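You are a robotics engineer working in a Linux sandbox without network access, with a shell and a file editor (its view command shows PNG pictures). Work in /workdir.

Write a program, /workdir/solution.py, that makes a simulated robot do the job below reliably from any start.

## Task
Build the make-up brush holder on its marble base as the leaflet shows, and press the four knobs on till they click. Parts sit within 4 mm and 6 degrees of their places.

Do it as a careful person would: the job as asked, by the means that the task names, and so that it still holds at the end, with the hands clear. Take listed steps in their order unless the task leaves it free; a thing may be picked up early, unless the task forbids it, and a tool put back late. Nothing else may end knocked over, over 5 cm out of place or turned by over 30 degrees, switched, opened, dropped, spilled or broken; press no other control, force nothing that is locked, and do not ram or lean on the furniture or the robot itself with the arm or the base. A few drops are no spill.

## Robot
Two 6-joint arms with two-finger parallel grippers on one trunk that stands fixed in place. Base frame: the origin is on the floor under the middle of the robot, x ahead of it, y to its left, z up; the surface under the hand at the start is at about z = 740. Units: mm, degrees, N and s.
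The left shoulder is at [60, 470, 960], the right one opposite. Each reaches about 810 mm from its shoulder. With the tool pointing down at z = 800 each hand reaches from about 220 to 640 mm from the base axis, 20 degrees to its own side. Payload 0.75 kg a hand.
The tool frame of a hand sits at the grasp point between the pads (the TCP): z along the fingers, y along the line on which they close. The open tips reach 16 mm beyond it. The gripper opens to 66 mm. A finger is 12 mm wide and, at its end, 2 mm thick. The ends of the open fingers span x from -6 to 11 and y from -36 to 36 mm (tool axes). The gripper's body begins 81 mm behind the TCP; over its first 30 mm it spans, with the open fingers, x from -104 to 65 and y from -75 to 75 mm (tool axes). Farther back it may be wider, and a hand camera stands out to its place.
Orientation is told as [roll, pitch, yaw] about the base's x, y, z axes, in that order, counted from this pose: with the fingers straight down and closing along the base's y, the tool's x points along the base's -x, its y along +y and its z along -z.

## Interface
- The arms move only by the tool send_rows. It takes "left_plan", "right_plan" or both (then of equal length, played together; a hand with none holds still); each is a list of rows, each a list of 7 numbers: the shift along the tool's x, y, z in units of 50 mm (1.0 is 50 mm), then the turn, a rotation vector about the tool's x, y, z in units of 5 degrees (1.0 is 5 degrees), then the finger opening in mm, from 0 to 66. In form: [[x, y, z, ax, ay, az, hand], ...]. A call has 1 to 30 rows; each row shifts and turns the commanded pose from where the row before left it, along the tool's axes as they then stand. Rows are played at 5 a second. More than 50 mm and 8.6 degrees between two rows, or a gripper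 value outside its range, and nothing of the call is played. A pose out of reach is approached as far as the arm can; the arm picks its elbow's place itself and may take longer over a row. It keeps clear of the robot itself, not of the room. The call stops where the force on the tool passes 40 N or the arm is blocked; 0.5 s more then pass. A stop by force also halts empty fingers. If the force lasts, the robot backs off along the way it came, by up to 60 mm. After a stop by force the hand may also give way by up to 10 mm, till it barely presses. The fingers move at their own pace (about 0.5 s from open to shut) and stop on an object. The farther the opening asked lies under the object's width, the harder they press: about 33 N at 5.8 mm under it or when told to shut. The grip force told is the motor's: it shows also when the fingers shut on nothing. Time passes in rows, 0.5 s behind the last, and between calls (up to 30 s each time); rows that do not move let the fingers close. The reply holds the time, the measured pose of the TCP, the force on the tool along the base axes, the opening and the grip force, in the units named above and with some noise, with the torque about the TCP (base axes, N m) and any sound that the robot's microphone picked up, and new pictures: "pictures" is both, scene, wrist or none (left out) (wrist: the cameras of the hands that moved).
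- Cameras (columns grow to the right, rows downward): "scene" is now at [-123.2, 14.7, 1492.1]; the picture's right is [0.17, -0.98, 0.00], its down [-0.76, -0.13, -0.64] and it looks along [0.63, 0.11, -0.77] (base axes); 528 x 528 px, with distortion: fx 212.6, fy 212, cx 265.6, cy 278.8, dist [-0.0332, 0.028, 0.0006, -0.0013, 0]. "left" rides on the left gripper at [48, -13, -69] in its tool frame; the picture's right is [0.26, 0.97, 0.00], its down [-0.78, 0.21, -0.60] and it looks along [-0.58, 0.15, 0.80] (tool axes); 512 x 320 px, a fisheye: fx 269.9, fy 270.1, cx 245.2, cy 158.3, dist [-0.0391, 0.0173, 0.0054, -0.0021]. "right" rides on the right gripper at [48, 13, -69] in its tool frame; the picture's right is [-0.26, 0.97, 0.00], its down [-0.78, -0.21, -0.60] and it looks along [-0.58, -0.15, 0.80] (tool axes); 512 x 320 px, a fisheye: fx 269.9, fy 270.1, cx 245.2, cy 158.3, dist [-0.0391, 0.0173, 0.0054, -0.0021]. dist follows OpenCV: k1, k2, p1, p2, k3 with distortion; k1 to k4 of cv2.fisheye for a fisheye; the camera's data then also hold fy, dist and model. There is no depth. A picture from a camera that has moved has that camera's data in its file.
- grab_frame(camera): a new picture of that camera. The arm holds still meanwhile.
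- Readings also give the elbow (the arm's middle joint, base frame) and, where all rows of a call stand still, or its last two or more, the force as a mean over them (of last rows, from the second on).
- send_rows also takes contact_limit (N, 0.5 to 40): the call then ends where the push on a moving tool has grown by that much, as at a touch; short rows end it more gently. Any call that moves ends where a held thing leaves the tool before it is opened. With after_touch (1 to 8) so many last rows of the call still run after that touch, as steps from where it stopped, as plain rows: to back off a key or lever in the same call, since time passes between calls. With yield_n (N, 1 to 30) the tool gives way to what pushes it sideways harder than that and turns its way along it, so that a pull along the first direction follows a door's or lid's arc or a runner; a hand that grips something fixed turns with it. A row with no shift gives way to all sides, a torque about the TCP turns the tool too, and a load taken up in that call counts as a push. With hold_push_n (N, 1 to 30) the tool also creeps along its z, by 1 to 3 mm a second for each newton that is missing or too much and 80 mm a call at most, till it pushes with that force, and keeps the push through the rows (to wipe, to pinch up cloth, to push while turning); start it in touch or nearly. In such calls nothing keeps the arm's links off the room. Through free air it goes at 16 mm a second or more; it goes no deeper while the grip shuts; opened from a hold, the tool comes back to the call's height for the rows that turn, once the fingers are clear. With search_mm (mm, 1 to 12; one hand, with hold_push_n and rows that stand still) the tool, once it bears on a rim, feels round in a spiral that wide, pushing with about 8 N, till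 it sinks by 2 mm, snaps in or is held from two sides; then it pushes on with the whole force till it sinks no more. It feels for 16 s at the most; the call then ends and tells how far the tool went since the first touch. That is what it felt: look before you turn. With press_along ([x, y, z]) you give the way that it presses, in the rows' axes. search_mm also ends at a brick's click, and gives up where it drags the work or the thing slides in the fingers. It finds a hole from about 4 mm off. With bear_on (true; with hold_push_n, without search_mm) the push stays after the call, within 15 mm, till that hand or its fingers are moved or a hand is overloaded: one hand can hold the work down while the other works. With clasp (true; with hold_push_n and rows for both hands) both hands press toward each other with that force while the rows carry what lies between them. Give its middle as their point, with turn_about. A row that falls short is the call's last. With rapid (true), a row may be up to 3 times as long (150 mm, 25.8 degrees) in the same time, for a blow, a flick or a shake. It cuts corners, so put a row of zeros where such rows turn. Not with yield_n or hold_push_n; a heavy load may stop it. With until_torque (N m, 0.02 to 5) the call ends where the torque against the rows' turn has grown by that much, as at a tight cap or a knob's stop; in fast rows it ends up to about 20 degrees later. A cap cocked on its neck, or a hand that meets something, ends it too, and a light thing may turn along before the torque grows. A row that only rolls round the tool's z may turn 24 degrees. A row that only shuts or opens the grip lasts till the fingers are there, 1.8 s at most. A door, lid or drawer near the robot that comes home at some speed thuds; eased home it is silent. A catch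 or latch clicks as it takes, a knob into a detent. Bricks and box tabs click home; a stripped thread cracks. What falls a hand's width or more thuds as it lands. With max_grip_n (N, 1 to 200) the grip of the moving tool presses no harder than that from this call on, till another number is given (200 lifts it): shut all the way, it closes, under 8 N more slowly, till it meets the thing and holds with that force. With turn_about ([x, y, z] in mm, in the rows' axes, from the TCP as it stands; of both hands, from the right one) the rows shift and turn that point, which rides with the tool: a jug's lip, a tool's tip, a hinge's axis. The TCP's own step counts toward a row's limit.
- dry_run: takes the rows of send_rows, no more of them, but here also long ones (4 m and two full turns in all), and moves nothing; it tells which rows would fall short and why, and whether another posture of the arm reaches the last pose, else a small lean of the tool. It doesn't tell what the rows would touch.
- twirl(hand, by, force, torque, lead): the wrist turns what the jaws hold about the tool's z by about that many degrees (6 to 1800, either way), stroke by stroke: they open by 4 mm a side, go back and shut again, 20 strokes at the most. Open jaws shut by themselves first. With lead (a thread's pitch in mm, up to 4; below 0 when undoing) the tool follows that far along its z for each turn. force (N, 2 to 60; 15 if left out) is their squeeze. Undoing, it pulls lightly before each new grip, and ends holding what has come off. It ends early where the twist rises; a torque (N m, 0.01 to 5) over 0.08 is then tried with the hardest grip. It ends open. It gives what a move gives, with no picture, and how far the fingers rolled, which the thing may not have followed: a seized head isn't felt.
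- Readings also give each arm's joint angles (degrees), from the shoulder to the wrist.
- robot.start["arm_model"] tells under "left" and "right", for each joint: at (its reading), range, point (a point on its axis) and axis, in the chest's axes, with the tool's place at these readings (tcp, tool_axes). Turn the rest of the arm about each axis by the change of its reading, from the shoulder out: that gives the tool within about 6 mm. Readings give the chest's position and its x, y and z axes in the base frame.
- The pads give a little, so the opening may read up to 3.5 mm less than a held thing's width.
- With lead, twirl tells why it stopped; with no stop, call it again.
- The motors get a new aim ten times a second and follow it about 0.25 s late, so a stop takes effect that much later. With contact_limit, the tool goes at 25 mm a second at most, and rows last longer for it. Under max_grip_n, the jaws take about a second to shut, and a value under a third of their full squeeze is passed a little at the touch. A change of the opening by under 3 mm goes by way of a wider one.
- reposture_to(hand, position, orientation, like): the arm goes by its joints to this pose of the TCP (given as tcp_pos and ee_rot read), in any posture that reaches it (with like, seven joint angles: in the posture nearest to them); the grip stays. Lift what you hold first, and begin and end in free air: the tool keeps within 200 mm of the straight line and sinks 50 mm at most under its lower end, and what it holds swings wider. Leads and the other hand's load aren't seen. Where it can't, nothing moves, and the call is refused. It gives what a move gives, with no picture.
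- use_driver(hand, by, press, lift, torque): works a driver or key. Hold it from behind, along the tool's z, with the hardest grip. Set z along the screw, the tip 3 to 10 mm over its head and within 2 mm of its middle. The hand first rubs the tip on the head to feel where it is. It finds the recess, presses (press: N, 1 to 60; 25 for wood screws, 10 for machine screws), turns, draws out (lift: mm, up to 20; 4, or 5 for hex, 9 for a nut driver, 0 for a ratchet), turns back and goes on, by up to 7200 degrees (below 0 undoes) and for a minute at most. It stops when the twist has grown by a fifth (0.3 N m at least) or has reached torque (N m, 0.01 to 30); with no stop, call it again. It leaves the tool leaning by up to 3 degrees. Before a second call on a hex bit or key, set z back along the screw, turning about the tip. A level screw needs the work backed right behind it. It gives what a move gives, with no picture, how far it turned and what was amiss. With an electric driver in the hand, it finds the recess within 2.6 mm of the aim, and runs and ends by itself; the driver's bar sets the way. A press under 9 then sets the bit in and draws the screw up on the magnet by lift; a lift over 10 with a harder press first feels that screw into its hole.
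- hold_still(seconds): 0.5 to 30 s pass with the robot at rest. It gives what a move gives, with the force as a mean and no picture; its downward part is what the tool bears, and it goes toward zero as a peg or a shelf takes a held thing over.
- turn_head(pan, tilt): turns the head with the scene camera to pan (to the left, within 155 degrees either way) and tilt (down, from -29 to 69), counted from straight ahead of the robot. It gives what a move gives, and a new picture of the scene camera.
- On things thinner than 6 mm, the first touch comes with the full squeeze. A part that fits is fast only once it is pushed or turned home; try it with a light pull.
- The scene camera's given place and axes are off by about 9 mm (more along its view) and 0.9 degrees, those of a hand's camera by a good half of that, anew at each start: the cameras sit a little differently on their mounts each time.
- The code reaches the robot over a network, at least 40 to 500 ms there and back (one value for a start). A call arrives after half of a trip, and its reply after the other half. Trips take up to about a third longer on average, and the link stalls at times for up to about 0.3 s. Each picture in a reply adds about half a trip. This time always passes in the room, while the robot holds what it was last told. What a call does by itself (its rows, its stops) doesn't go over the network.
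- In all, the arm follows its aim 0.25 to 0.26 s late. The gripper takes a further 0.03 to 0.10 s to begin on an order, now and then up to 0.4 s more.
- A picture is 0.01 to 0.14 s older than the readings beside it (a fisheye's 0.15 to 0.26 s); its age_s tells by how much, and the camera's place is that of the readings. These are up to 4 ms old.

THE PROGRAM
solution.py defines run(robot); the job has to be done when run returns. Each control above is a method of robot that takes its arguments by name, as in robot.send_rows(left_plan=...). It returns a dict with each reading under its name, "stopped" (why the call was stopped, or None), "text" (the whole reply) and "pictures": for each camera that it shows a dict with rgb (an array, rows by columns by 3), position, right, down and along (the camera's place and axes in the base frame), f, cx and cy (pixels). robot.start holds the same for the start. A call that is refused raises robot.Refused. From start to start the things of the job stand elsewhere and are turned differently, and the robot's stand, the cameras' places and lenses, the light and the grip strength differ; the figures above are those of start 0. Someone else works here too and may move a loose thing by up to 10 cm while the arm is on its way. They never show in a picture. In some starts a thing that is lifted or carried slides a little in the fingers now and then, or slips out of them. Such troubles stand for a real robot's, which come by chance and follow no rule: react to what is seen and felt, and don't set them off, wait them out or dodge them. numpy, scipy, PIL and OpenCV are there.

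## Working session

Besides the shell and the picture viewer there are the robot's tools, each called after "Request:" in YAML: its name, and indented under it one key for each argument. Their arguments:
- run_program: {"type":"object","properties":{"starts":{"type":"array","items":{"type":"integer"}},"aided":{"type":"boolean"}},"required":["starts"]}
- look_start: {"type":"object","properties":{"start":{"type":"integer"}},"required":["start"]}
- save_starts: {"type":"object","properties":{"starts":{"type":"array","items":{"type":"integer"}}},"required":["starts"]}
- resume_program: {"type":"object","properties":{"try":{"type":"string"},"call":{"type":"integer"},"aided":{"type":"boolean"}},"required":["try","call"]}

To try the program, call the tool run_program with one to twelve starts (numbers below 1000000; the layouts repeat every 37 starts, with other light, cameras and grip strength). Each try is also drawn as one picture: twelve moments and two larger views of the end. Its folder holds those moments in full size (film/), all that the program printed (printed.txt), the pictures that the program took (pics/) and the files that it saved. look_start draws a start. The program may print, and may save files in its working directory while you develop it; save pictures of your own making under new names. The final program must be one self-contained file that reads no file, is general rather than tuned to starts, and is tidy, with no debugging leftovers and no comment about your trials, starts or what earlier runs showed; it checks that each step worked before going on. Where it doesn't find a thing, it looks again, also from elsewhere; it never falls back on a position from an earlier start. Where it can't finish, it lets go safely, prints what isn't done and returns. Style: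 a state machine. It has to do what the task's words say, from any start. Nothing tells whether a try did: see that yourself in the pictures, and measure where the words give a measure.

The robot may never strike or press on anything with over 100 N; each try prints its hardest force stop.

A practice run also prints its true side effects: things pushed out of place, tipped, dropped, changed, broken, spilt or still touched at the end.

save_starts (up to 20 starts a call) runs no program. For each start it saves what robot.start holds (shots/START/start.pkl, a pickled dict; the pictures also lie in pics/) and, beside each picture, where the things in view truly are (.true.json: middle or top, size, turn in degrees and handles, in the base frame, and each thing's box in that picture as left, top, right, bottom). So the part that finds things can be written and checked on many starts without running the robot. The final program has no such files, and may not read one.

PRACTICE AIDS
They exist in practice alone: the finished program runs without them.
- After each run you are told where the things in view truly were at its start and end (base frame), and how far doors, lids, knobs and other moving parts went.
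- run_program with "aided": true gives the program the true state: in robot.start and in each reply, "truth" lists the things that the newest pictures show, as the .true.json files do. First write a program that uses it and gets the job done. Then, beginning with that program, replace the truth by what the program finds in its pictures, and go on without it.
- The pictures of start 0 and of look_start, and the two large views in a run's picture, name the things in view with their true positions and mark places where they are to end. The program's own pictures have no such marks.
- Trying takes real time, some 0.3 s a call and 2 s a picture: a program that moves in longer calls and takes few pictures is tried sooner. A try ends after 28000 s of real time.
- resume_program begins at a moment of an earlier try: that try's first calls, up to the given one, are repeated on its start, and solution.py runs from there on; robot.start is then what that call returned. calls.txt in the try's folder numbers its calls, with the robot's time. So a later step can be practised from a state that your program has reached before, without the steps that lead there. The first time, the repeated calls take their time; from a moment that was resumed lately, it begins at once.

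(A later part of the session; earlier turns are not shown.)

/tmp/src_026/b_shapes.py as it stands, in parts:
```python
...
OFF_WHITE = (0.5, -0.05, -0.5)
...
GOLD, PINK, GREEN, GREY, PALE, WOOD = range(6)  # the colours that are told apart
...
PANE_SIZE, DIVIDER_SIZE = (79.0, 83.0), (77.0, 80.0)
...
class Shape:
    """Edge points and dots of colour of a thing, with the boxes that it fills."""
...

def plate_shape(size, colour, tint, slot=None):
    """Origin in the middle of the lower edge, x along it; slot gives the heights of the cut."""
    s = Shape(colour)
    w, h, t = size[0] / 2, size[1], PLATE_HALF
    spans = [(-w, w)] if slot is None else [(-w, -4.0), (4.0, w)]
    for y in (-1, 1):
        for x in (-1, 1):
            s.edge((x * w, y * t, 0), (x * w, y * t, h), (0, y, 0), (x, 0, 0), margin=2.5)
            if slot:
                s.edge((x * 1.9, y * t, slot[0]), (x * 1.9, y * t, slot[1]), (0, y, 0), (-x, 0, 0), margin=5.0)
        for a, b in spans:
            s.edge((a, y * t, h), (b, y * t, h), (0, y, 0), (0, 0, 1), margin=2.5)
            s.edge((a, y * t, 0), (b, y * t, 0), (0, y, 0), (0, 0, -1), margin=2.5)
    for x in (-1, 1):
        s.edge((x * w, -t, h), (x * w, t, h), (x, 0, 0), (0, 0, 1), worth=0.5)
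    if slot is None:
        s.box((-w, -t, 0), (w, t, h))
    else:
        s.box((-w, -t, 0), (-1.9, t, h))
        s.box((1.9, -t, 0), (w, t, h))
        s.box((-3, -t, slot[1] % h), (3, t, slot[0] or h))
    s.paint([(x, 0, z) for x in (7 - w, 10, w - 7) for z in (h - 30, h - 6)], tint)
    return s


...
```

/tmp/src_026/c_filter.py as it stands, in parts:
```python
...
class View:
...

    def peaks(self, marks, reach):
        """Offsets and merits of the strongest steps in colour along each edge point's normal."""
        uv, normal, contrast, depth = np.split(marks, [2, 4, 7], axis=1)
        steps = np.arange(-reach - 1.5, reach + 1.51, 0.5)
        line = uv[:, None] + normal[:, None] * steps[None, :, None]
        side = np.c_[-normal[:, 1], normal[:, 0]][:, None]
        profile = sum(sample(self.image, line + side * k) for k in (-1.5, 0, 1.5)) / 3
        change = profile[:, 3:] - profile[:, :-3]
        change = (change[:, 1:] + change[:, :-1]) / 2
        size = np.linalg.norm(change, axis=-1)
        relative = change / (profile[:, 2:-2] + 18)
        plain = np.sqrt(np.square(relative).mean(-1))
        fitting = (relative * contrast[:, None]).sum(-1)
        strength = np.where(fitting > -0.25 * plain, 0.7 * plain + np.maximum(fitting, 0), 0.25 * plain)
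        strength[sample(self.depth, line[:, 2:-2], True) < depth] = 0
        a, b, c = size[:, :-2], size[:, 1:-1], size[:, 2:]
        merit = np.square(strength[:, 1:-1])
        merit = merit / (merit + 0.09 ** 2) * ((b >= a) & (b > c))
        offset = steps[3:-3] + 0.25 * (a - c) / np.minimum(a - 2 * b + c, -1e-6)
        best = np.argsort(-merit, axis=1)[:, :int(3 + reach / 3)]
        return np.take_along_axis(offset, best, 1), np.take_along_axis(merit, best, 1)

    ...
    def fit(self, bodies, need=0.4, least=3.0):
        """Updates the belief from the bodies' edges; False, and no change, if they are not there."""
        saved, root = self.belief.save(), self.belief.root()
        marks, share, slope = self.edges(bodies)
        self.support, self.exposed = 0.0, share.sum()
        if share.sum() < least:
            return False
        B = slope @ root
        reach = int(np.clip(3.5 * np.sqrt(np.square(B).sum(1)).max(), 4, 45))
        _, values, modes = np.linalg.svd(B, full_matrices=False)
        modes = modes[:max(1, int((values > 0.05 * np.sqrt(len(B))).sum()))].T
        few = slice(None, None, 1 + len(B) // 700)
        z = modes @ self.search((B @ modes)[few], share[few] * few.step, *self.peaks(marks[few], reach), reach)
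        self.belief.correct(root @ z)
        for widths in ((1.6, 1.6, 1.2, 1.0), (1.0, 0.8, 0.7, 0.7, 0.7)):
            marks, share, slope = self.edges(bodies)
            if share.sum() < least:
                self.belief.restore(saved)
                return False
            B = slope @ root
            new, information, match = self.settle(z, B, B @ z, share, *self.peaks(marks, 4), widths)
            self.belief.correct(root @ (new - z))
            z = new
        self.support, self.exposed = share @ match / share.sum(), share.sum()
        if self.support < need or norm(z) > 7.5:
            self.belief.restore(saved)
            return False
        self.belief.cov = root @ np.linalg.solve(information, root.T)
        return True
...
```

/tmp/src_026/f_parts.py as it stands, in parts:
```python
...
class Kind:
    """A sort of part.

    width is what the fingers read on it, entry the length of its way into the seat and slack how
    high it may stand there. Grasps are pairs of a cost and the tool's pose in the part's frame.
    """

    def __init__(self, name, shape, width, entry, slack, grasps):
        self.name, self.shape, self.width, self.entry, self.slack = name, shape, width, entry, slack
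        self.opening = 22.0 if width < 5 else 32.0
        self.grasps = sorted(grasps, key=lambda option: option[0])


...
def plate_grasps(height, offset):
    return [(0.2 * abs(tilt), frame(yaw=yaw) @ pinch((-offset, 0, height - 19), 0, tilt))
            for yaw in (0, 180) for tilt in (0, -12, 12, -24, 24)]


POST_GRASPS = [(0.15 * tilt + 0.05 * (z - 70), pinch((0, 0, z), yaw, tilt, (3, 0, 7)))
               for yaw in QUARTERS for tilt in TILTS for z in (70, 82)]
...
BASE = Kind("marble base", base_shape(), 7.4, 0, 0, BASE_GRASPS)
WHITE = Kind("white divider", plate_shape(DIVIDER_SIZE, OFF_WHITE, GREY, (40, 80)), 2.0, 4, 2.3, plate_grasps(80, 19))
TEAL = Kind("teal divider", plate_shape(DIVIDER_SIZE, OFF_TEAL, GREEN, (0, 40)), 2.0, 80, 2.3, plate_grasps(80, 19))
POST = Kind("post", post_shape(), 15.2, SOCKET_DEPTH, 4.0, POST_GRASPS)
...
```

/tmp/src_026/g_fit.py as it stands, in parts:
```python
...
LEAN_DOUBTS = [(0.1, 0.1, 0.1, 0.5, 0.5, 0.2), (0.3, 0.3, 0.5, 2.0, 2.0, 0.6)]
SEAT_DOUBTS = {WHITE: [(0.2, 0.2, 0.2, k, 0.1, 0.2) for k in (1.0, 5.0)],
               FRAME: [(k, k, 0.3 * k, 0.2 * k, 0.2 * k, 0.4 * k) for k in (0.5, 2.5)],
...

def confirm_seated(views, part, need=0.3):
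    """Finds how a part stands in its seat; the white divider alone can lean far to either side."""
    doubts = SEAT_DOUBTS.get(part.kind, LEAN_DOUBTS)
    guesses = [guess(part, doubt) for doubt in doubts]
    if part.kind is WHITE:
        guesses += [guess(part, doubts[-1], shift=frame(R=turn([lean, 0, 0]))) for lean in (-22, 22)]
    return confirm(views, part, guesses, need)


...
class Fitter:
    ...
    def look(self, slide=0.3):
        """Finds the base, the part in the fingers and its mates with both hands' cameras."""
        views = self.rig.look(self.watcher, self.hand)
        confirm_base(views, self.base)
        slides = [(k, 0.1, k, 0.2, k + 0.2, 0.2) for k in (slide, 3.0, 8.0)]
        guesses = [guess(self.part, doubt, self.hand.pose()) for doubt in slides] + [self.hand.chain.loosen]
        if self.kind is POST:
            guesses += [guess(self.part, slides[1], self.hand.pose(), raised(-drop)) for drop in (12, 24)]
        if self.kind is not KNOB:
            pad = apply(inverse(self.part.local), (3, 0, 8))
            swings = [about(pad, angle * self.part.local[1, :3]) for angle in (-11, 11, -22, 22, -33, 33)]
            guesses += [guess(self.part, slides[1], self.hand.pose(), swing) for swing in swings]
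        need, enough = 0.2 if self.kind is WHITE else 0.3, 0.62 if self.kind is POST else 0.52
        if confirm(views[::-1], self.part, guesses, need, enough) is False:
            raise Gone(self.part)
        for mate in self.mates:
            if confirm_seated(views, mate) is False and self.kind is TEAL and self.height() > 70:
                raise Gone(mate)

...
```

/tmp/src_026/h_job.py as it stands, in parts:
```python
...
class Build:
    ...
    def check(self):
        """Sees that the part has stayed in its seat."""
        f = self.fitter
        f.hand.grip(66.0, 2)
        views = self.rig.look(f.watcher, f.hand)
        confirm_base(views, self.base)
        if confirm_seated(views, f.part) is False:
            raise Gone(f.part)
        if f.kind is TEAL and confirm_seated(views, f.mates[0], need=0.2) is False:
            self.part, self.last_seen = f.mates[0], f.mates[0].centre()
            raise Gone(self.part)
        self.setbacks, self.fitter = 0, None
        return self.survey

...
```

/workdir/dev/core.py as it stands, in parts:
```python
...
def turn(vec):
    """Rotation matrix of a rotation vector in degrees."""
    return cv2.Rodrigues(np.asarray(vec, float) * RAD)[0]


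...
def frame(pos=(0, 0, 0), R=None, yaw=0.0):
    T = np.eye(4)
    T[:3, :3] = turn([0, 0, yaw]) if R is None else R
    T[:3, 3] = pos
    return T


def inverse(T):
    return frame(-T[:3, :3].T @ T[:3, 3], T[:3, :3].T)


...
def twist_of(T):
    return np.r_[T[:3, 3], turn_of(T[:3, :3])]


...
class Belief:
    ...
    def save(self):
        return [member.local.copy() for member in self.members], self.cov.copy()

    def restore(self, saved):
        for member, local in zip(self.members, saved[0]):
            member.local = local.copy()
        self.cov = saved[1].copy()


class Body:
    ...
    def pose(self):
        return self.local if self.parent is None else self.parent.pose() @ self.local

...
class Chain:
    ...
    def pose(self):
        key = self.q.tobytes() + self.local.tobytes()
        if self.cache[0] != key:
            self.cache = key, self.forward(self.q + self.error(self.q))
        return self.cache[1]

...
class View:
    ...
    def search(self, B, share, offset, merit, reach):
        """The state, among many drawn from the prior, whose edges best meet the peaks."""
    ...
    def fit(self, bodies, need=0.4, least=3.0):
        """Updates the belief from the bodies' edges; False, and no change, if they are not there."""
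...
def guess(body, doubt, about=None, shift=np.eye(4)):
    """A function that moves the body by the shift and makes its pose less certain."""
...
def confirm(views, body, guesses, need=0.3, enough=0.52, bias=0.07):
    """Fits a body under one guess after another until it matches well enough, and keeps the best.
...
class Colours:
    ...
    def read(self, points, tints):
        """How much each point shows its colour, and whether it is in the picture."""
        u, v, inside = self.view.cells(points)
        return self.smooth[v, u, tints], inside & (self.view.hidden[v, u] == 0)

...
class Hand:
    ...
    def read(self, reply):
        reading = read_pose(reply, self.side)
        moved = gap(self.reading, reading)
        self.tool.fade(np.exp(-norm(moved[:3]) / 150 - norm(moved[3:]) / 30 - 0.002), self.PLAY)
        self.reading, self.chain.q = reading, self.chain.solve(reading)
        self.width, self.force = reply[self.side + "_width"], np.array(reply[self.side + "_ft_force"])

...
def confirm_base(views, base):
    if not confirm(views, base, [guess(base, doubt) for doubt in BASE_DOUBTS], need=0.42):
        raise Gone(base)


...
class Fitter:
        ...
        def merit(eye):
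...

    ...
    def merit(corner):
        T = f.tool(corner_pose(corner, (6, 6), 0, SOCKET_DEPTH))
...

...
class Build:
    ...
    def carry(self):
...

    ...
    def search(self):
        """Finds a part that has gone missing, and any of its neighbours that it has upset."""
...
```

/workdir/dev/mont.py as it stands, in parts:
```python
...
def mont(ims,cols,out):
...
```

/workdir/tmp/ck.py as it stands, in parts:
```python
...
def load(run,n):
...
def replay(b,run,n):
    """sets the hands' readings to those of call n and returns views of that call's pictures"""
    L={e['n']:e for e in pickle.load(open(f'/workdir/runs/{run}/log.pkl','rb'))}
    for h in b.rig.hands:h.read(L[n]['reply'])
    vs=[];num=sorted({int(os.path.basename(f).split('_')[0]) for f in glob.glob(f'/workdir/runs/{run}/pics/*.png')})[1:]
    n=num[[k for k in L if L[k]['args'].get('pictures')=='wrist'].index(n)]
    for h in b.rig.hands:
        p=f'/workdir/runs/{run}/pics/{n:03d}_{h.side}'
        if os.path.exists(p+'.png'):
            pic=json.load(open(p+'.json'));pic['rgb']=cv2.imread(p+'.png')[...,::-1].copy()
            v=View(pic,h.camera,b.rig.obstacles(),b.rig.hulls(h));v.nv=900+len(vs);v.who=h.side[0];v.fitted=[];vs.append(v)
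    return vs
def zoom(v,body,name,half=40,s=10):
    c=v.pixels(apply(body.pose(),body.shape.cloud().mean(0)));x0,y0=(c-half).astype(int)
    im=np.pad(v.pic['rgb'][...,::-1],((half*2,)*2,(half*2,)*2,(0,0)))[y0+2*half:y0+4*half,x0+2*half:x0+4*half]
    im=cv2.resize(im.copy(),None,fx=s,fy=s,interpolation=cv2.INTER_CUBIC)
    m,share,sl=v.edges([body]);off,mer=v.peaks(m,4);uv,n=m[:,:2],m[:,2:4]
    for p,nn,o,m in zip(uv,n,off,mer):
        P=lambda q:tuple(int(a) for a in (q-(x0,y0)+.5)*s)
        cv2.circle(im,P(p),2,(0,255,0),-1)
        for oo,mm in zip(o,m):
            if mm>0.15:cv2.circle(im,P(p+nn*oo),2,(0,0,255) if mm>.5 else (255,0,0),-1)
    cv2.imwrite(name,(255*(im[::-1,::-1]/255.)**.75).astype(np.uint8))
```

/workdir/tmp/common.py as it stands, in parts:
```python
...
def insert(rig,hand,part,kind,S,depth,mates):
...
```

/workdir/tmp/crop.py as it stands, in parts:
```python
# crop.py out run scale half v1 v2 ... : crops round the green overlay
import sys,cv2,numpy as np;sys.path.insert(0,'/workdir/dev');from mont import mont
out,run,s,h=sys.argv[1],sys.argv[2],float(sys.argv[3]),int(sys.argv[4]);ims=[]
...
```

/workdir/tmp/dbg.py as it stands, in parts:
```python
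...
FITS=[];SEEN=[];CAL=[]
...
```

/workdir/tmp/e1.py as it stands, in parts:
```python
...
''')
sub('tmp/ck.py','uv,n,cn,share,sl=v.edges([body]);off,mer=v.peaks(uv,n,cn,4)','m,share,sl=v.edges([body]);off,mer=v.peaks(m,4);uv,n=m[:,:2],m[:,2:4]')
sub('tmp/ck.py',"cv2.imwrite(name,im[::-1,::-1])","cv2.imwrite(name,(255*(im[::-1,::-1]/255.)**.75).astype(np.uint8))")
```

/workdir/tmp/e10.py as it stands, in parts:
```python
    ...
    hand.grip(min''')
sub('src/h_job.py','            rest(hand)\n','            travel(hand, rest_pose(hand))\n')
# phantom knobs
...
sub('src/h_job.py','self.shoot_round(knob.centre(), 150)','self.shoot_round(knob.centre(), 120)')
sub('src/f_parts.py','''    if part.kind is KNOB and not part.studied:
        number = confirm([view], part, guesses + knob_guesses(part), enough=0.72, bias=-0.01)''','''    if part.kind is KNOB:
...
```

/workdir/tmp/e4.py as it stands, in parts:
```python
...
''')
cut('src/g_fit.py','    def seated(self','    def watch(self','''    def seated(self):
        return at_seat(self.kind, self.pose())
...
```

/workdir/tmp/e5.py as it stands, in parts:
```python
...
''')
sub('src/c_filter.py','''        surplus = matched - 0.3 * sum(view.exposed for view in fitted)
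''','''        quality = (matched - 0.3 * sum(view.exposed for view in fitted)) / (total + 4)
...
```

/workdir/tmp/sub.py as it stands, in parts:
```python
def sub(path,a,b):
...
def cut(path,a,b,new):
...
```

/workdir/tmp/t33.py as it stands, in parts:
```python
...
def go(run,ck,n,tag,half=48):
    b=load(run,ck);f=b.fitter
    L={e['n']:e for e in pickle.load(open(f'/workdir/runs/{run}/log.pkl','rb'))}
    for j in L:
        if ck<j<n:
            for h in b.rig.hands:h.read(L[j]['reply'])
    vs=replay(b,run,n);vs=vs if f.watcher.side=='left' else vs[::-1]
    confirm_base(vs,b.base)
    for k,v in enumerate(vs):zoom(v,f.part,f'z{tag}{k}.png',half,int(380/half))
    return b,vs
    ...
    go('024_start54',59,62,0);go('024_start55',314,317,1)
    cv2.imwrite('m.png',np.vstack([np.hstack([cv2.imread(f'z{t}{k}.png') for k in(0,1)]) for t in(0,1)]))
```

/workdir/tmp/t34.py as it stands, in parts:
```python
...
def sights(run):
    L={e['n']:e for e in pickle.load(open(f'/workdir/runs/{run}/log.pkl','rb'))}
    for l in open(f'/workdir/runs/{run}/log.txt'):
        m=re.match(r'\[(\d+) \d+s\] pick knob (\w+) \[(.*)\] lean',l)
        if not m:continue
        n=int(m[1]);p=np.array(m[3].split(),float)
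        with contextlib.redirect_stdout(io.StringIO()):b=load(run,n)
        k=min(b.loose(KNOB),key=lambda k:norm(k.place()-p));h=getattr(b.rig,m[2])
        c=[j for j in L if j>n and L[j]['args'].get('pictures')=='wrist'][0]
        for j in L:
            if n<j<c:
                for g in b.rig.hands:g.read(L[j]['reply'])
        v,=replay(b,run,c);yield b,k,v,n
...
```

```bash
cd /workdir/tmp && cat > t41.py <<'E'
from ck import *
def go(run,ck,n,tag,half=48):
    b=load(run,ck);f=b.fitter
    L={e['n']:e for e in pickle.load(open(f'/workdir/runs/{run}/log.pkl','rb'))}
    for j in L:
        if ck<j<n:
            for h in b.rig.hands:h.read(L[j]['reply'])
    vs=replay(b,run,n);vs=vs if f.watcher.side=='left' else vs[::-1]
    confirm_base(vs,b.base);w=f.mates[0]
    confirm(vs[::-1],f.part,[guess(f.part,(2,.1,2,.2,2,.2),f.hand.pose())])
    st=b.rig.belief.save()
    for d in [(0.2,0.2,0.2,1,.1,.2),(0.2,0.2,0.2,5,.1,.2),(0.5,0.5,1.0,4,1,.5),(0.7,0.8,1.5,5,2,1.)]:
        b.rig.belief.restore(st);S.FITS.clear();guess(w,d)()
        for v in vs:v.fit([w],0.1)
        print(d,S.FITS,twist_of(inverse(w.seat)@w.local))
    for k,v in enumerate(vs):zoom(v,w,f'z{tag}{k}.png',half*(1+k),int(380/half/(1+k)))
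go('026_start125',114,118,0);go('026_start125',120,121,1)
from sys import path;path.insert(0,'/workdir/dev');from mont import mont
mont([cv2.imread(f'z{t}{k}.png') for t in (0,1) for k in (0,1)],2,'m.png')
E
python t41.py
```

```text
ck_0114.pkl carry
(0.2, 0.2, 0.2, 1, 0.1, 0.2) ['r:0.24/7', 'l:0.14/8'] [ 0.2  0.1  0.  21.3 -0.   0. ]
(0.2, 0.2, 0.2, 5, 0.1, 0.2) ['r:0.21/7', 'l:0.15/8'] [ 0.   0.2  0.2 22.9 -0.  -0. ]
(0.5, 0.5, 1.0, 4, 1, 0.5) ['r:0.23/7', 'l:0.15/8'] [ 0.   0.3  0.6 23.   0.1 -0.1]
(0.7, 0.8, 1.5, 5, 2, 1.0) ['r:0.27/8', 'l:0.15/7'] [ 0.1 -0.1  2.2 23.1  0.1 -0.2]
ck_0120.pkl carry
(0.2, 0.2, 0.2, 1, 0.1, 0.2) ['r:0.29/8', 'l:0.14/8'] [-0.1  0.   0.3 23.1 -0.1 -0.1]
(0.2, 0.2, 0.2, 5, 0.1, 0.2) ['r:0.30/8', 'l:0.13/8'] [-0.1  0.1  0.3 23.3 -0.1 -0.1]
(0.5, 0.5, 1.0, 4, 1, 0.5) ['r:0.31/8', 'l:0.13/8'] [-0.  -0.   0.9 23.5 -0.1 -0.2]
(0.7, 0.8, 1.5, 5, 2, 1.0) ['r:0.31/8', 'l:0.13/8'] [ 0.1 -0.2  1.2 23.3 -0.  -0.5]
```

View /workdir/tmp/m.png

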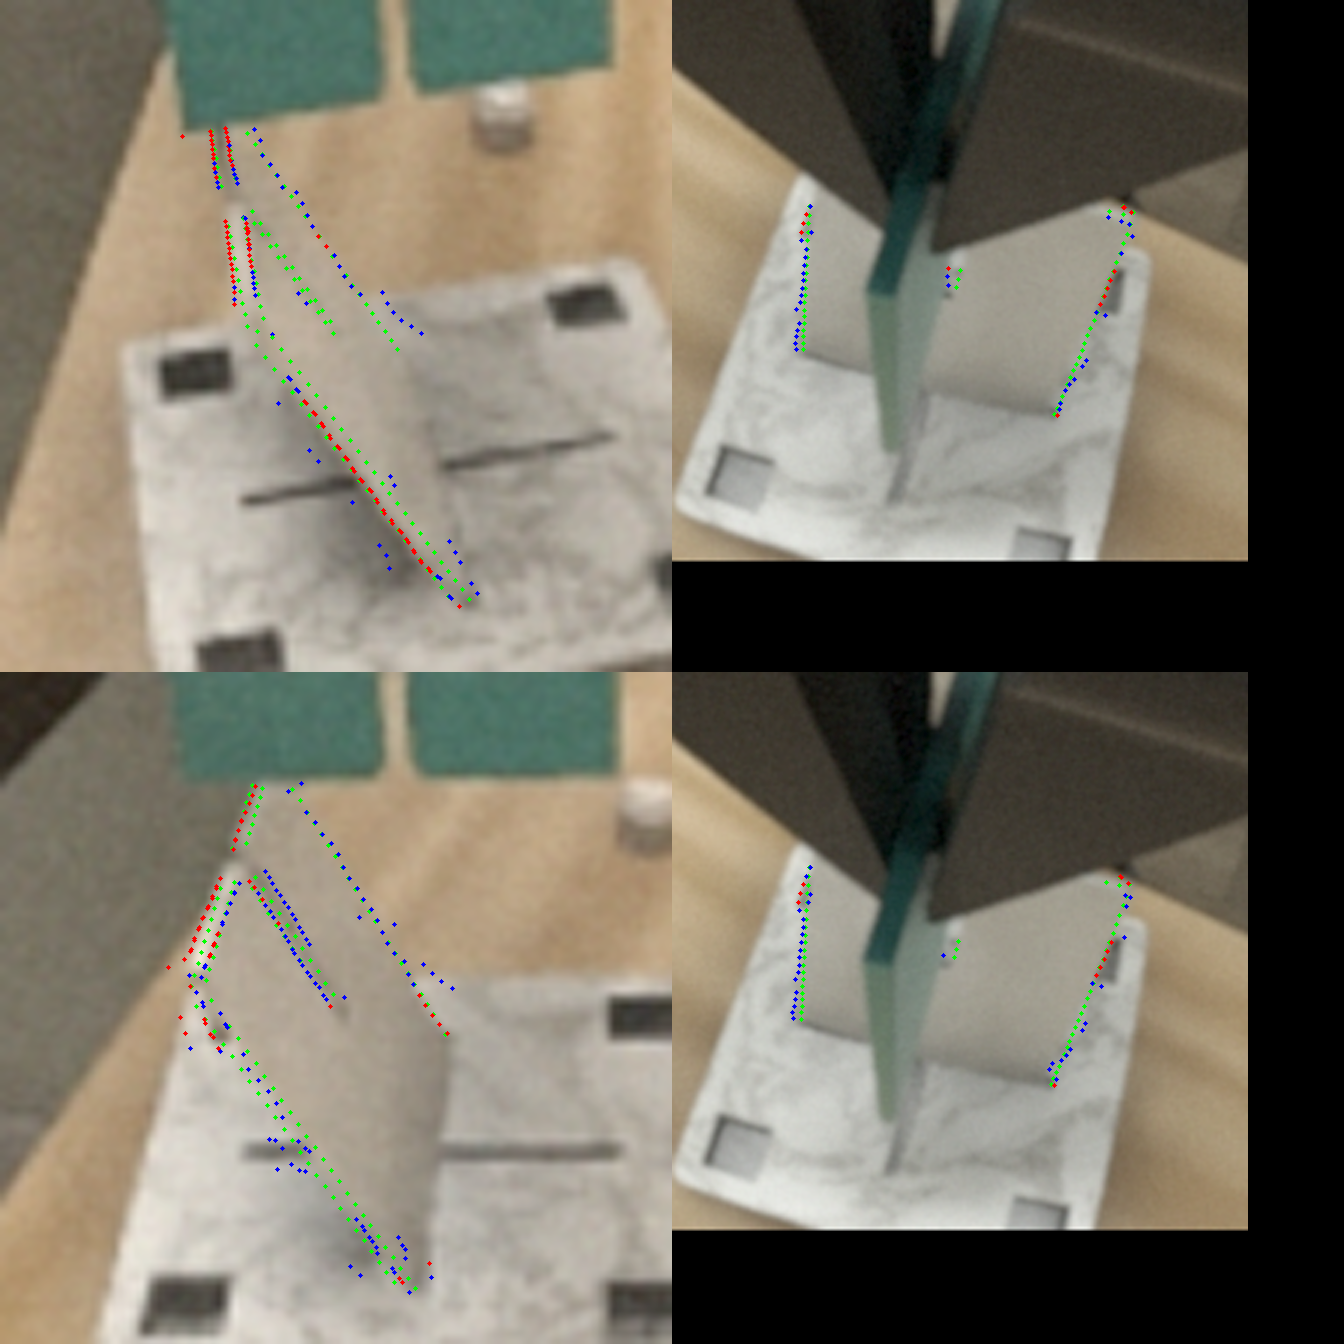

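```bash
cd /workdir && sed -n '/^class Shape/,/def edge/p' src/b_shapes.py && python - <<'E'
import sys;sys.path.insert(0,'tmp')
from sub import *
sub('src/c_filter.py','    def peaks(self, marks, reach):\n        """Offsets and merits of the strongest steps in colour along each edge point\'s normal."""','    def peaks(self, marks, reach, faint):\n        """Offsets and merits of the strongest steps in colour along each normal; a faint one has half the merit."""')
sub('src/c_filter.py','(merit + 0.09 ** 2)','(merit + faint ** 2)')
sub('src/c_filter.py','*self.peaks(marks[few], reach), reach)','*self.peaks(marks[few], reach, faint), reach)')
sub('src/c_filter.py','*self.peaks(marks, 4), widths)','*self.peaks(marks, 4, faint), widths)')
sub('src/c_filter.py','        B = slope @ root\n        reach =','        B, faint = slope @ root, max(body.shape.faint for body in bodies)\n        reach =')
E
grep -n "peaks(" src/*.py
```

```text
class Shape:
    """Edge points and dots of colour of a thing, with the boxes that it fills."""

    def __init__(self, colour):
        self.colour = colour
        self.rows = np.zeros((0, 20))  # point, tangent, two face normals, two contrasts, share, step
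        self.dots = np.zeros((0, 5))  # point, colour, weight
        self.boxes = []
        self.profile = None

    def edge(self, a, b, n1, n2, crease=ANY, rim=None, step=3.0, margin=1.0, worth=None):
src/c_filter.py:266:    def peaks(self, marks, reach, faint):
src/c_filter.py:331:        z = modes @ self.search((B @ modes)[few], share[few] * few.step, *self.peaks(marks[few], reach, faint), reach)
src/c_filter.py:339:            new, information, match = self.settle(z, B, B @ z, share, *self.peaks(marks, 4, faint), widths)
```

```bash
cd /workdir && python - <<'E'
import sys;sys.path.insert(0,'tmp')
from sub import *
sub('src/b_shapes.py','''    def __init__(self, colour):
        self.colour = colour
''','''    faint = 0.09  # the contrast of an edge that is as likely there as not

    def __init__(self, colour):
        self.colour = colour
''')
sub('tmp/ck.py','v.peaks(m,4)','v.peaks(m,4,body.shape.faint)')
E
python dev/build.py tmp/dbg.py; cd tmp; cat > t42.py <<'E'
from ck import *
import re,io,contextlib
R={}
for run in sys.argv[1:]:
    log=open(f'/workdir/runs/{run}/log.txt').read()
    m=re.search(r'pick teal.*?\[(\d+) \d+s\] == carry.*?\[(\d+) \d+s\] (look|TROUBLE)',log,re.S);ck,n=int(m[1]),int(m[2])
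    with contextlib.redirect_stdout(io.StringIO()):b=load(run,ck)
    f=b.fitter
    L={e['n']:e for e in pickle.load(open(f'/workdir/runs/{run}/log.pkl','rb'))}
    for j in L:
        if ck<j<n:
            for h in b.rig.hands:h.read(L[j]['reply'])
    vs=replay(b,run,n);vs=vs if f.watcher.side=='left' else vs[::-1]
    confirm_base(vs,b.base);w=f.mates[0]
    confirm(vs[::-1],f.part,[guess(f.part,(2,.1,2,.2,2,.2),f.hand.pose())])
    st=b.rig.belief.save();lean=twist_of(inverse(w.seat)@w.local)[3];out=run[4:]
    for faint in (0.09,0.06,0.04):
        w.shape.faint=faint;out+=' |'
        for sh in (0,-lean,-2*lean):
            b.rig.belief.restore(st);guess(w,(.4,.4,.8,3,.5,.4),shift=frame(R=turn([sh,0,0])))()
            for v in vs:v.fit([w],0.05)
            out+=' %.2f'%(sum(v.support*v.exposed for v in vs)/sum(v.exposed for v in vs))
            if not sh:out+='(%4.1f)'%abs(twist_of(inverse(w.seat)@w.local)[3])
    print(out,flush=True)
E
(python t42.py $(cd ../runs; ls -d 026*) > /tmp/o1 2>&1 &  python t42.py $(cd ../runs; ls -d 025*) > /tmp/o2 2>&1; wait); cat /tmp/o1 /tmp/o2
```

```text
start114 | 0.42(18.9) 0.06 0.06 | 0.53(19.0) 0.13 0.09 | 0.61(19.0) 0.47 0.13
start118 | 0.48(19.4) 0.11 0.14 | 0.58(19.4) 0.15 0.19 | 0.66(19.4) 0.18 0.20
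start119 | 0.51(19.3) 0.09 0.09 | 0.59(19.3) 0.13 0.14 | 0.64(19.3) 0.17 0.19
start120 | 0.46(19.2) 0.07 0.07 | 0.56(19.2) 0.16 0.10 | 0.64(19.2) 0.18 0.12
start121 | 0.35(19.0) 0.08 0.09 | 0.45(19.0) 0.12 0.11 | 0.51(19.1) 0.16 0.15
start122 | 0.36(19.3) 0.06 0.11 | 0.46(19.4) 0.09 0.16 | 0.54(19.4) 0.12 0.22
start123 | 0.42(19.3) 0.07 0.09 | 0.52(19.3) 0.10 0.11 | 0.59(19.3) 0.12 0.16
start125 | 0.19(22.8) 0.05 0.08 | 0.26(22.6) 0.09 0.11 | 0.32(22.1) 0.14 0.15
start127 | 0.37(19.0) 0.06 0.09 | 0.47(19.0) 0.09 0.12 | 0.55(19.0) 0.14 0.12
start128 | 0.42(19.5) 0.07 0.07 | 0.50(19.6) 0.11 0.10 | 0.56(19.6) 0.16 0.15
start130 | 0.46(19.1) 0.07 0.06 | 0.57(19.1) 0.10 0.09 | 0.64(19.1) 0.13 0.14
start83 | 0.36(19.4) 0.06 0.14 | 0.47(19.4) 0.09 0.18 | 0.56(19.4) 0.11 0.13
start114 | 0.46(19.1) 0.07 0.09 | 0.56(19.1) 0.11 0.14 | 0.64(19.1) 0.16 0.18
start74 | 0.33(19.3) 0.10 0.11 | 0.42(19.3) 0.14 0.16 | 0.50(19.4) 0.17 0.16
start75 | 0.36(18.8) 0.08 0.10 | 0.46(18.8) 0.11 0.15 | 0.54(18.8) 0.36 0.21
start76 | 0.57(18.7) 0.53 0.08 | 0.66(18.7) 0.61 0.12 | 0.72(18.7) 0.67 0.16
start77 | 0.31(19.0) 0.07 0.11 | 0.41(19.1) 0.09 0.12 | 0.50(19.2) 0.12 0.17
start78 | 0.32(19.0) 0.05 0.07 | 0.43(18.9) 0.08 0.11 | 0.51(18.9) 0.11 0.16
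start79 | 0.54(20.0) 0.08 0.11 | 0.63(20.0) 0.12 0.13 | 0.70(20.0) 0.17 0.19
start80 | 0.41(19.8) 0.08 0.11 | 0.49(19.8) 0.14 0.17 | 0.56(19.8) 0.18 0.22
start81 | 0.44(19.8) 0.06 0.10 | 0.54(19.8) 0.10 0.14 | 0.62(19.8) 0.12 0.19
start83 | 0.40(19.3) 0.07 0.15 | 0.52(19.3) 0.10 0.19 | 0.62(19.3) 0.13 0.13
start87 | 0.51(19.6) 0.08 0.11 | 0.62(19.6) 0.11 0.14 | 0.70(19.7) 0.47 0.18
start93 | 0.37(19.5) 0.08 0.09 | 0.48(19.5) 0.11 0.13 | 0.58(19.5) 0.16 0.19
```

```bash
cd /workdir && python - <<'E'
import sys;sys.path.insert(0,'tmp')
from sub import *
sub('src/b_shapes.py','''    faint = 0.09  # the contrast of an edge that is as likely there as not

    def __init__(self, colour):
        self.colour = colour
''','''    def __init__(self, colour, faint=0.09):
        self.colour, self.faint = colour, faint  # faint is the contrast of an edge that only just shows
''')
sub('src/b_shapes.py','def plate_shape(size, colour, tint, slot=None):','def plate_shape(size, colour, tint, slot=None, faint=0.09):')
cut('src/b_shapes.py','    s = Shape(colour)\n    w, h, t = size','    w, h, t = size','    s = Shape(colour, faint)\n')
sub('src/f_parts.py','WHITE = Kind("white divider", plate_shape(DIVIDER_SIZE, OFF_WHITE, GREY, (40, 80)), 2.0, 4, 2.3, plate_grasps(80, 19))','WHITE = Kind("white divider", plate_shape(DIVIDER_SIZE, OFF_WHITE, GREY, (40, 80), 0.05), 2.0, 4, 2.3, DIVIDER_GRASPS)')
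sub('src/f_parts.py','2.0, 80, 2.3, plate_grasps(80, 19))','2.0, 80, 2.3, DIVIDER_GRASPS)')
sub('src/f_parts.py','POST_GRASPS = [','DIVIDER_GRASPS = plate_grasps(80, 19)\nPOST_GRASPS = [')
sub('src/g_fit.py','def confirm_seated(views, part, need=0.3):','def confirm_seated(views, part):')
sub('src/g_fit.py','    return confirm(views, part, guesses, need)\n','    return confirm(views, part, guesses, part.kind.need)\n')
sub('src/g_fit.py','''        need, enough = 0.2 if self.kind is WHITE else 0.3, 0.62 if self.kind is POST else 0.52
        if confirm(views[::-1], self.part, guesses, need, enough) is False:''','''        if confirm(views[::-1], self.part, guesses, self.kind.need, 0.62 if self.kind is POST else 0.52) is False:''')
sub('src/g_fit.py','WHITE: [(0.2, 0.2, 0.2, k, 0.1, 0.2) for k in (1.0, 5.0)],','WHITE: [(0.2, 0.2, 0.2, 1.0, 0.1, 0.2), (0.3, 0.3, 0.7, 5.0, 0.3, 0.3)],')
sub('src/h_job.py','confirm_seated(views, f.mates[0], need=0.2)','confirm_seated(views, f.mates[0])')
sub('src/f_parts.py','''    high it may stand there. Grasps''','''    high it may stand there; need is the share of its edges that must show. Grasps''')
sub('src/f_parts.py','''        self.opening = 22.0 if width < 5 else 32.0
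''','''        self.opening, self.need = 22.0 if width < 5 else 32.0, 0.3 if shape.faint > 0.07 else 0.24
''')
E
grep -n "calibrate" runs/026_start130/log.txt | cut -c1-150; awk '/== seat teal divider 3/{p=1} p&&/look|seat|release/' runs/026_start130/log.txt | head -12 | cut -c1-150;  awk '/== seat post 1/{n++} n==2{p=1} p' runs/026_start130/log.txt | head -75 | cut -c1-170
```

```text
3:[10 11s] calibrate left True [-2.4 -1.5  0.8] [0.95, 0.95, 0.95, 0.95, 0.95]
10:[22 25s] calibrate right True [ 2.5 -0.3  4.3] [0.94, 0.94, 0.94, 0.94, 0.94]
[106 167s] == seat teal divider 3
[116 191s] look [ 0.5  1.4  2.3  0.1 -1.2  0.1] [0.5 0.4 0.8] [ 0.8 -0.4  0.3 -2.2  0.3 -0.1]
[116 191s] == seat teal divider 4
[120 197s] look [ 0.9  1.9  2.7  0.3 -1.4 -0. ] [0.5 0.5 0.8] [ 0.8 -0.4  0.4 -1.1  0.2 -0.1]
[120 197s] == seat teal divider 5
[130 221s] look [-0.   1.   0.7 -0.  -0.9  0.1] [0.5 0.5 0.6] [ 0.8 -0.4  0.3 -2.2  0.3 -0.1]
[130 221s] == release teal divider 6
[148 250s] look [ 1.9 -0.5 22.6  0.6 -0.8 -0.1] [0.7 0.7 0.6]
[148 250s] == seat post 0
[157 262s] look [ 0.4 -0.6  0.1 -0.7 -0.2 -0.4] [0.8 0.8 0.6]
[157 262s] == release post 1
[177 298s] look [-1.9 -4.2 24.  -1.   0.6  0.5] [0.7 0.6 0.5]
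[264 428s] == seat post 1
[265 429s] press [-0.3 -5.3 12.5 -7.9 -0.8  0.7]
[270 434s] hover [-5.1  2.9 15.1  5.8  6.1  0. ]
[271 435s] press [-2.9  6.1 13.5  6.6  5.9 -0.3]
[272 436s] press [-1.3  2.4 13.7  6.1  6.   0.2]
[273 437s] press [ 1.3  1.9 13.1  6.1  5.8 -0.3]
[274 438s] press [ 1.7  0.9 13.2  6.1  5.7 -0. ]
[275 439s] press [ 3.3  0.2 12.9  6.1  5.5 -0.2]
[276 440s] press [ 6.  -4.4 11.6  5.6  5.5 -0.5]
[277 442s] press [ 6.2 -0.2 11.2  3.7  2.8 -0.8]
[278 445s] press [ 4.7  9.1  9.7  1.9 -0.5 -0.9]
       v70 marbl  l:0.76/20 r:0.69/19; post #10 r!0.18/19 l:0.36/8 r!0.32/18 l:0.71/9 r!0.37/20 l:0.71/10;
[279 446s] look [ 4.8 -8.   7.7 -9.3 -0.6 -0.4] [0.5 0.6 0.9]
[279 446s] == seat post 2
[280 448s] press [ 4.3 -9.6 11.3 -9.6 -0.6 -0.5]
[285 453s] hover [ 3.4  1.2 15.5  5.7 -6.   0.1]
[286 454s] press [ 2.4  1.2  9.7  5.8 -6.   0.2]
[287 455s] press [-1.8 -3.4  8.   5.6 -5.8  0.6]
[288 457s] press [-1.1 -1.1  7.3  3.2 -2.9 -0. ]
[289 460s] press [ 2.1  5.3  6.7  1.2  0.1 -1. ]
       v72 marbl  l:0.85/20 r:0.75/18; post  r!0.13/14 l:0.66/9 r!0.18/17 l:0.67/9 r!0.36/20 l:0.65/9;
[290 461s] look [ 2.2  4.5  5.3  0.8  0.1 -1.1] [0.6 0.7 0.7]
[290 461s] == change_view
[293 471s] == carry
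       v74 marbl  l:0.89/25 r:0.75/18; post  r!0.15/15 l:0.61/8 r!0.15/16 l:0.75/8 r:0.40/18 l:0.58/5;
[294 472s] look [ 3.3 11.8  5.3  4.8 -0.  -1.3] [0.7 1.6 0.7]
[294 472s] == seat post 3
[295 475s] press [ 4.2 12.1 15.4  4.9  0.1 -1. ]
[297 477s] hover [-2.4  4.3 15.8  6.   6.2  0.1]
[298 478s] press [-1.2  4.  11.2  6.3  5.8 -0.1]
[299 479s] press [ 4.4 -6.1  7.2  5.3  5.6 -0.1]
[300 481s] press [ 6.4 -4.2  5.4  3.2  3.2 -0.9]
[301 484s] press [ 5.6 -0.1  5.   0.8 -0.3 -0.9]
       v76 marbl  l:0.88/25 r:0.78/20; post #3 r:0.45/15 l:0.52/8 r:0.51/16 l:0.52/8 r:0.56/16 l:0.58/8;
[302 485s] look [ 3.4 -0.8 10.2  1.4  1.  -0.9] [0.3 1.1 0.3]
[302 485s] == seat post 4
[303 487s] press [ 3.9 -1.8 16.2  1.4  1.  -1. ]
[305 489s] hover [-4.5  2.7 15.8  6.   6.   0.1]
[306 491s] press [-5.2  2.5 11.1  5.9  6.3  0.2]
[307 492s] press [-5.1  2.5 11.1  5.9  6.2  0.3]
[308 492s] press [-4.   2.7 11.2  6.3  6.4 -0.3]
[309 493s] press [-2.7  1.1 10.8  6.1  6.2 -0.2]
[310 494s] press [-2.5  0.9 10.8  6.1  6.2 -0.2]
[311 495s] press [-0.6 -1.4 10.5  5.8  6.   0. ]
[312 496s] press [ 0.1 -2.4 10.7  5.7  6.  -0.1]
[313 497s] press [ 4.3 -7.7  9.4  5.   5.6 -0.4]
[314 497s] press [ 8.6 -8.4  9.4  5.3  5.2 -0.8]
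[315 500s] press [ 5.5 -3.   9.   3.6  3.  -0.8]
[316 503s] press [ 3.9  5.5  8.5  1.4 -0.3 -0.5]
       v78 marbl  l:0.88/25 r:0.74/18; post  r:0.54/15 l:0.65/7 r:0.57/16 l:0.64/8 r:0.57/16 l:0.64/8;
[317 504s] look [ 3.1  3.6  9.3  0.4 -0.  -0.4] [0.3 1.  0.3]
[317 504s] == seat post 5
[318 506s] press [ 4.3  5.5 20.1  1.1 -0.4 -0.7]
[320 508s] hover [ 3.5  2.  15.5  6.1 -5.6 -0.3]
[321 509s] press [ 4.3  1.1  9.7  5.8 -5.6 -0.3]
[322 510s] press [ 0.4 -2.1  9.4  5.6 -6.   0.2]
[323 511s] press [ 0.6 -0.8  9.6  6.2 -6.2  0.2]
[324 511s] press [-0.3 -1.8  9.6  5.8 -6.2  0.5]
[325 512s] press [ 0.5  0.   9.5  6.3 -6.1 -0.2]
[326 513s] press [-1.5 -1.5  9.3  5.9 -6.3  0.7]
[327 514s] press [-1.6 -1.4  9.3  6.  -6.1  0.6]
[328 515s] press [-1.9 -1.5  9.2  5.9 -6.1  0.8]
[329 516s] press [-1.8 -1.9  9.1  5.8 -6.2  0.8]
[330 518s] press [-0.4  0.7  8.5  3.3 -3.2  0.1]
[331 520s] press [ 1.4  4.3  7.   0.8 -0.5 -0.7]
       v80 marbl  l:0.88/25 r:0.79/18; post #2 r:0.45/15 l:0.57/6 r:0.54/15 l:0.67/6 r:0.55/15 l:0.66/6;
[332 521s] look [ 1.1 -1.5  8.6 -3.2 -0.4 -0.2] [0.3 1.1 0.3]
[332 521s] == change_view
[334 525s] == carry
       v82 marbl  l:0.83/24 r:0.78/18; post  r:0.57/15 l:0.71/8 r:0.57/15 l:0.71/8 r:0.56/15 l:0.71/8;
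[335 525s] look [ 0.9 -2.6  8.9 -4.2 -0.3 -0.1] [0.3 1.3 0.3]
[335 525s] == seat post 6
[336 527s] press [ 0.5 -2.1 17.7 -4.  -0.4 -0.3]
[340 532s] hover [-3.1  4.6 17.3  6.   6.1 -0.3]
[341 534s] press [-1.9  4.2 10.4  6.   5.8  0. ]
```

```bash
cd /workdir && awk '/== seat post 0/{n++} n==4{p=1} p' runs/026_start130/log.txt | head -12 | cut -c1-170; grep -n "pick post" runs/026_start130/log.txt | tail -1; grep -B3 -A1 "v66 " runs/026_start130/log.txt | cut -c1-170; python dev/mont.py /tmp/m.jpg 2 0.72 runs/026_start130/v0{66,67,68,69,70,71}.jpg
```

```text
[252 413s] == seat post 0
[253 414s] press [ 7.2 -8.6 13.4 -8.8 -3.9  0. ]
[258 419s] hover [-0.1 -2.4 12.8 -6.3 -5.8  0.2]
[259 420s] press [ 1.7  0.3 11.7 -5.5 -6.2  0.3]
[260 421s] press [ 0.3  2.1 11.  -5.5 -5.9 -0.2]
[261 422s] press [-0.9  5.3 10.  -5.2 -6.2  0. ]
[262 424s] press [-3.7  7.5 10.  -2.3 -3.5  0.6]
[263 427s] press [ 0.4 10.1 10.   1.3 -0.9  0.4]
       v68 marbl  l:0.77/20 r:0.60/21; post #2 r:0.48/19 l:0.40/9 r:0.63/19 l:0.61/10;
[264 428s] look [-0.  -4.3 12.2 -7.6 -0.8  0.5] [0.2 0.5 0.4]
[264 428s] == seat post 1
[265 429s] press [-0.3 -5.3 12.5 -7.9 -0.8  0.7]
199:[238 387s] pick post right [ 472.  -233.3  752.9] lean 0 tilt 0
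[238 387s] pick post right [ 472.  -233.3  752.9] lean 0 tilt 0
       v64 post  r:0.51/15 r:0.50/15; post  r:0.55/18;
[249 408s] == carry
       v66 marbl  l:0.77/23 r:0.64/23; post #6 r!0.19/20 l:0.58/8 r!0.20/20 l:0.56/9 r!0.28/20 l:0.56/9;
[252 413s] look [ 7.7 -7.3 13.3 -8.5 -4.1  0.1] [0.2 0.3 0.4]
```

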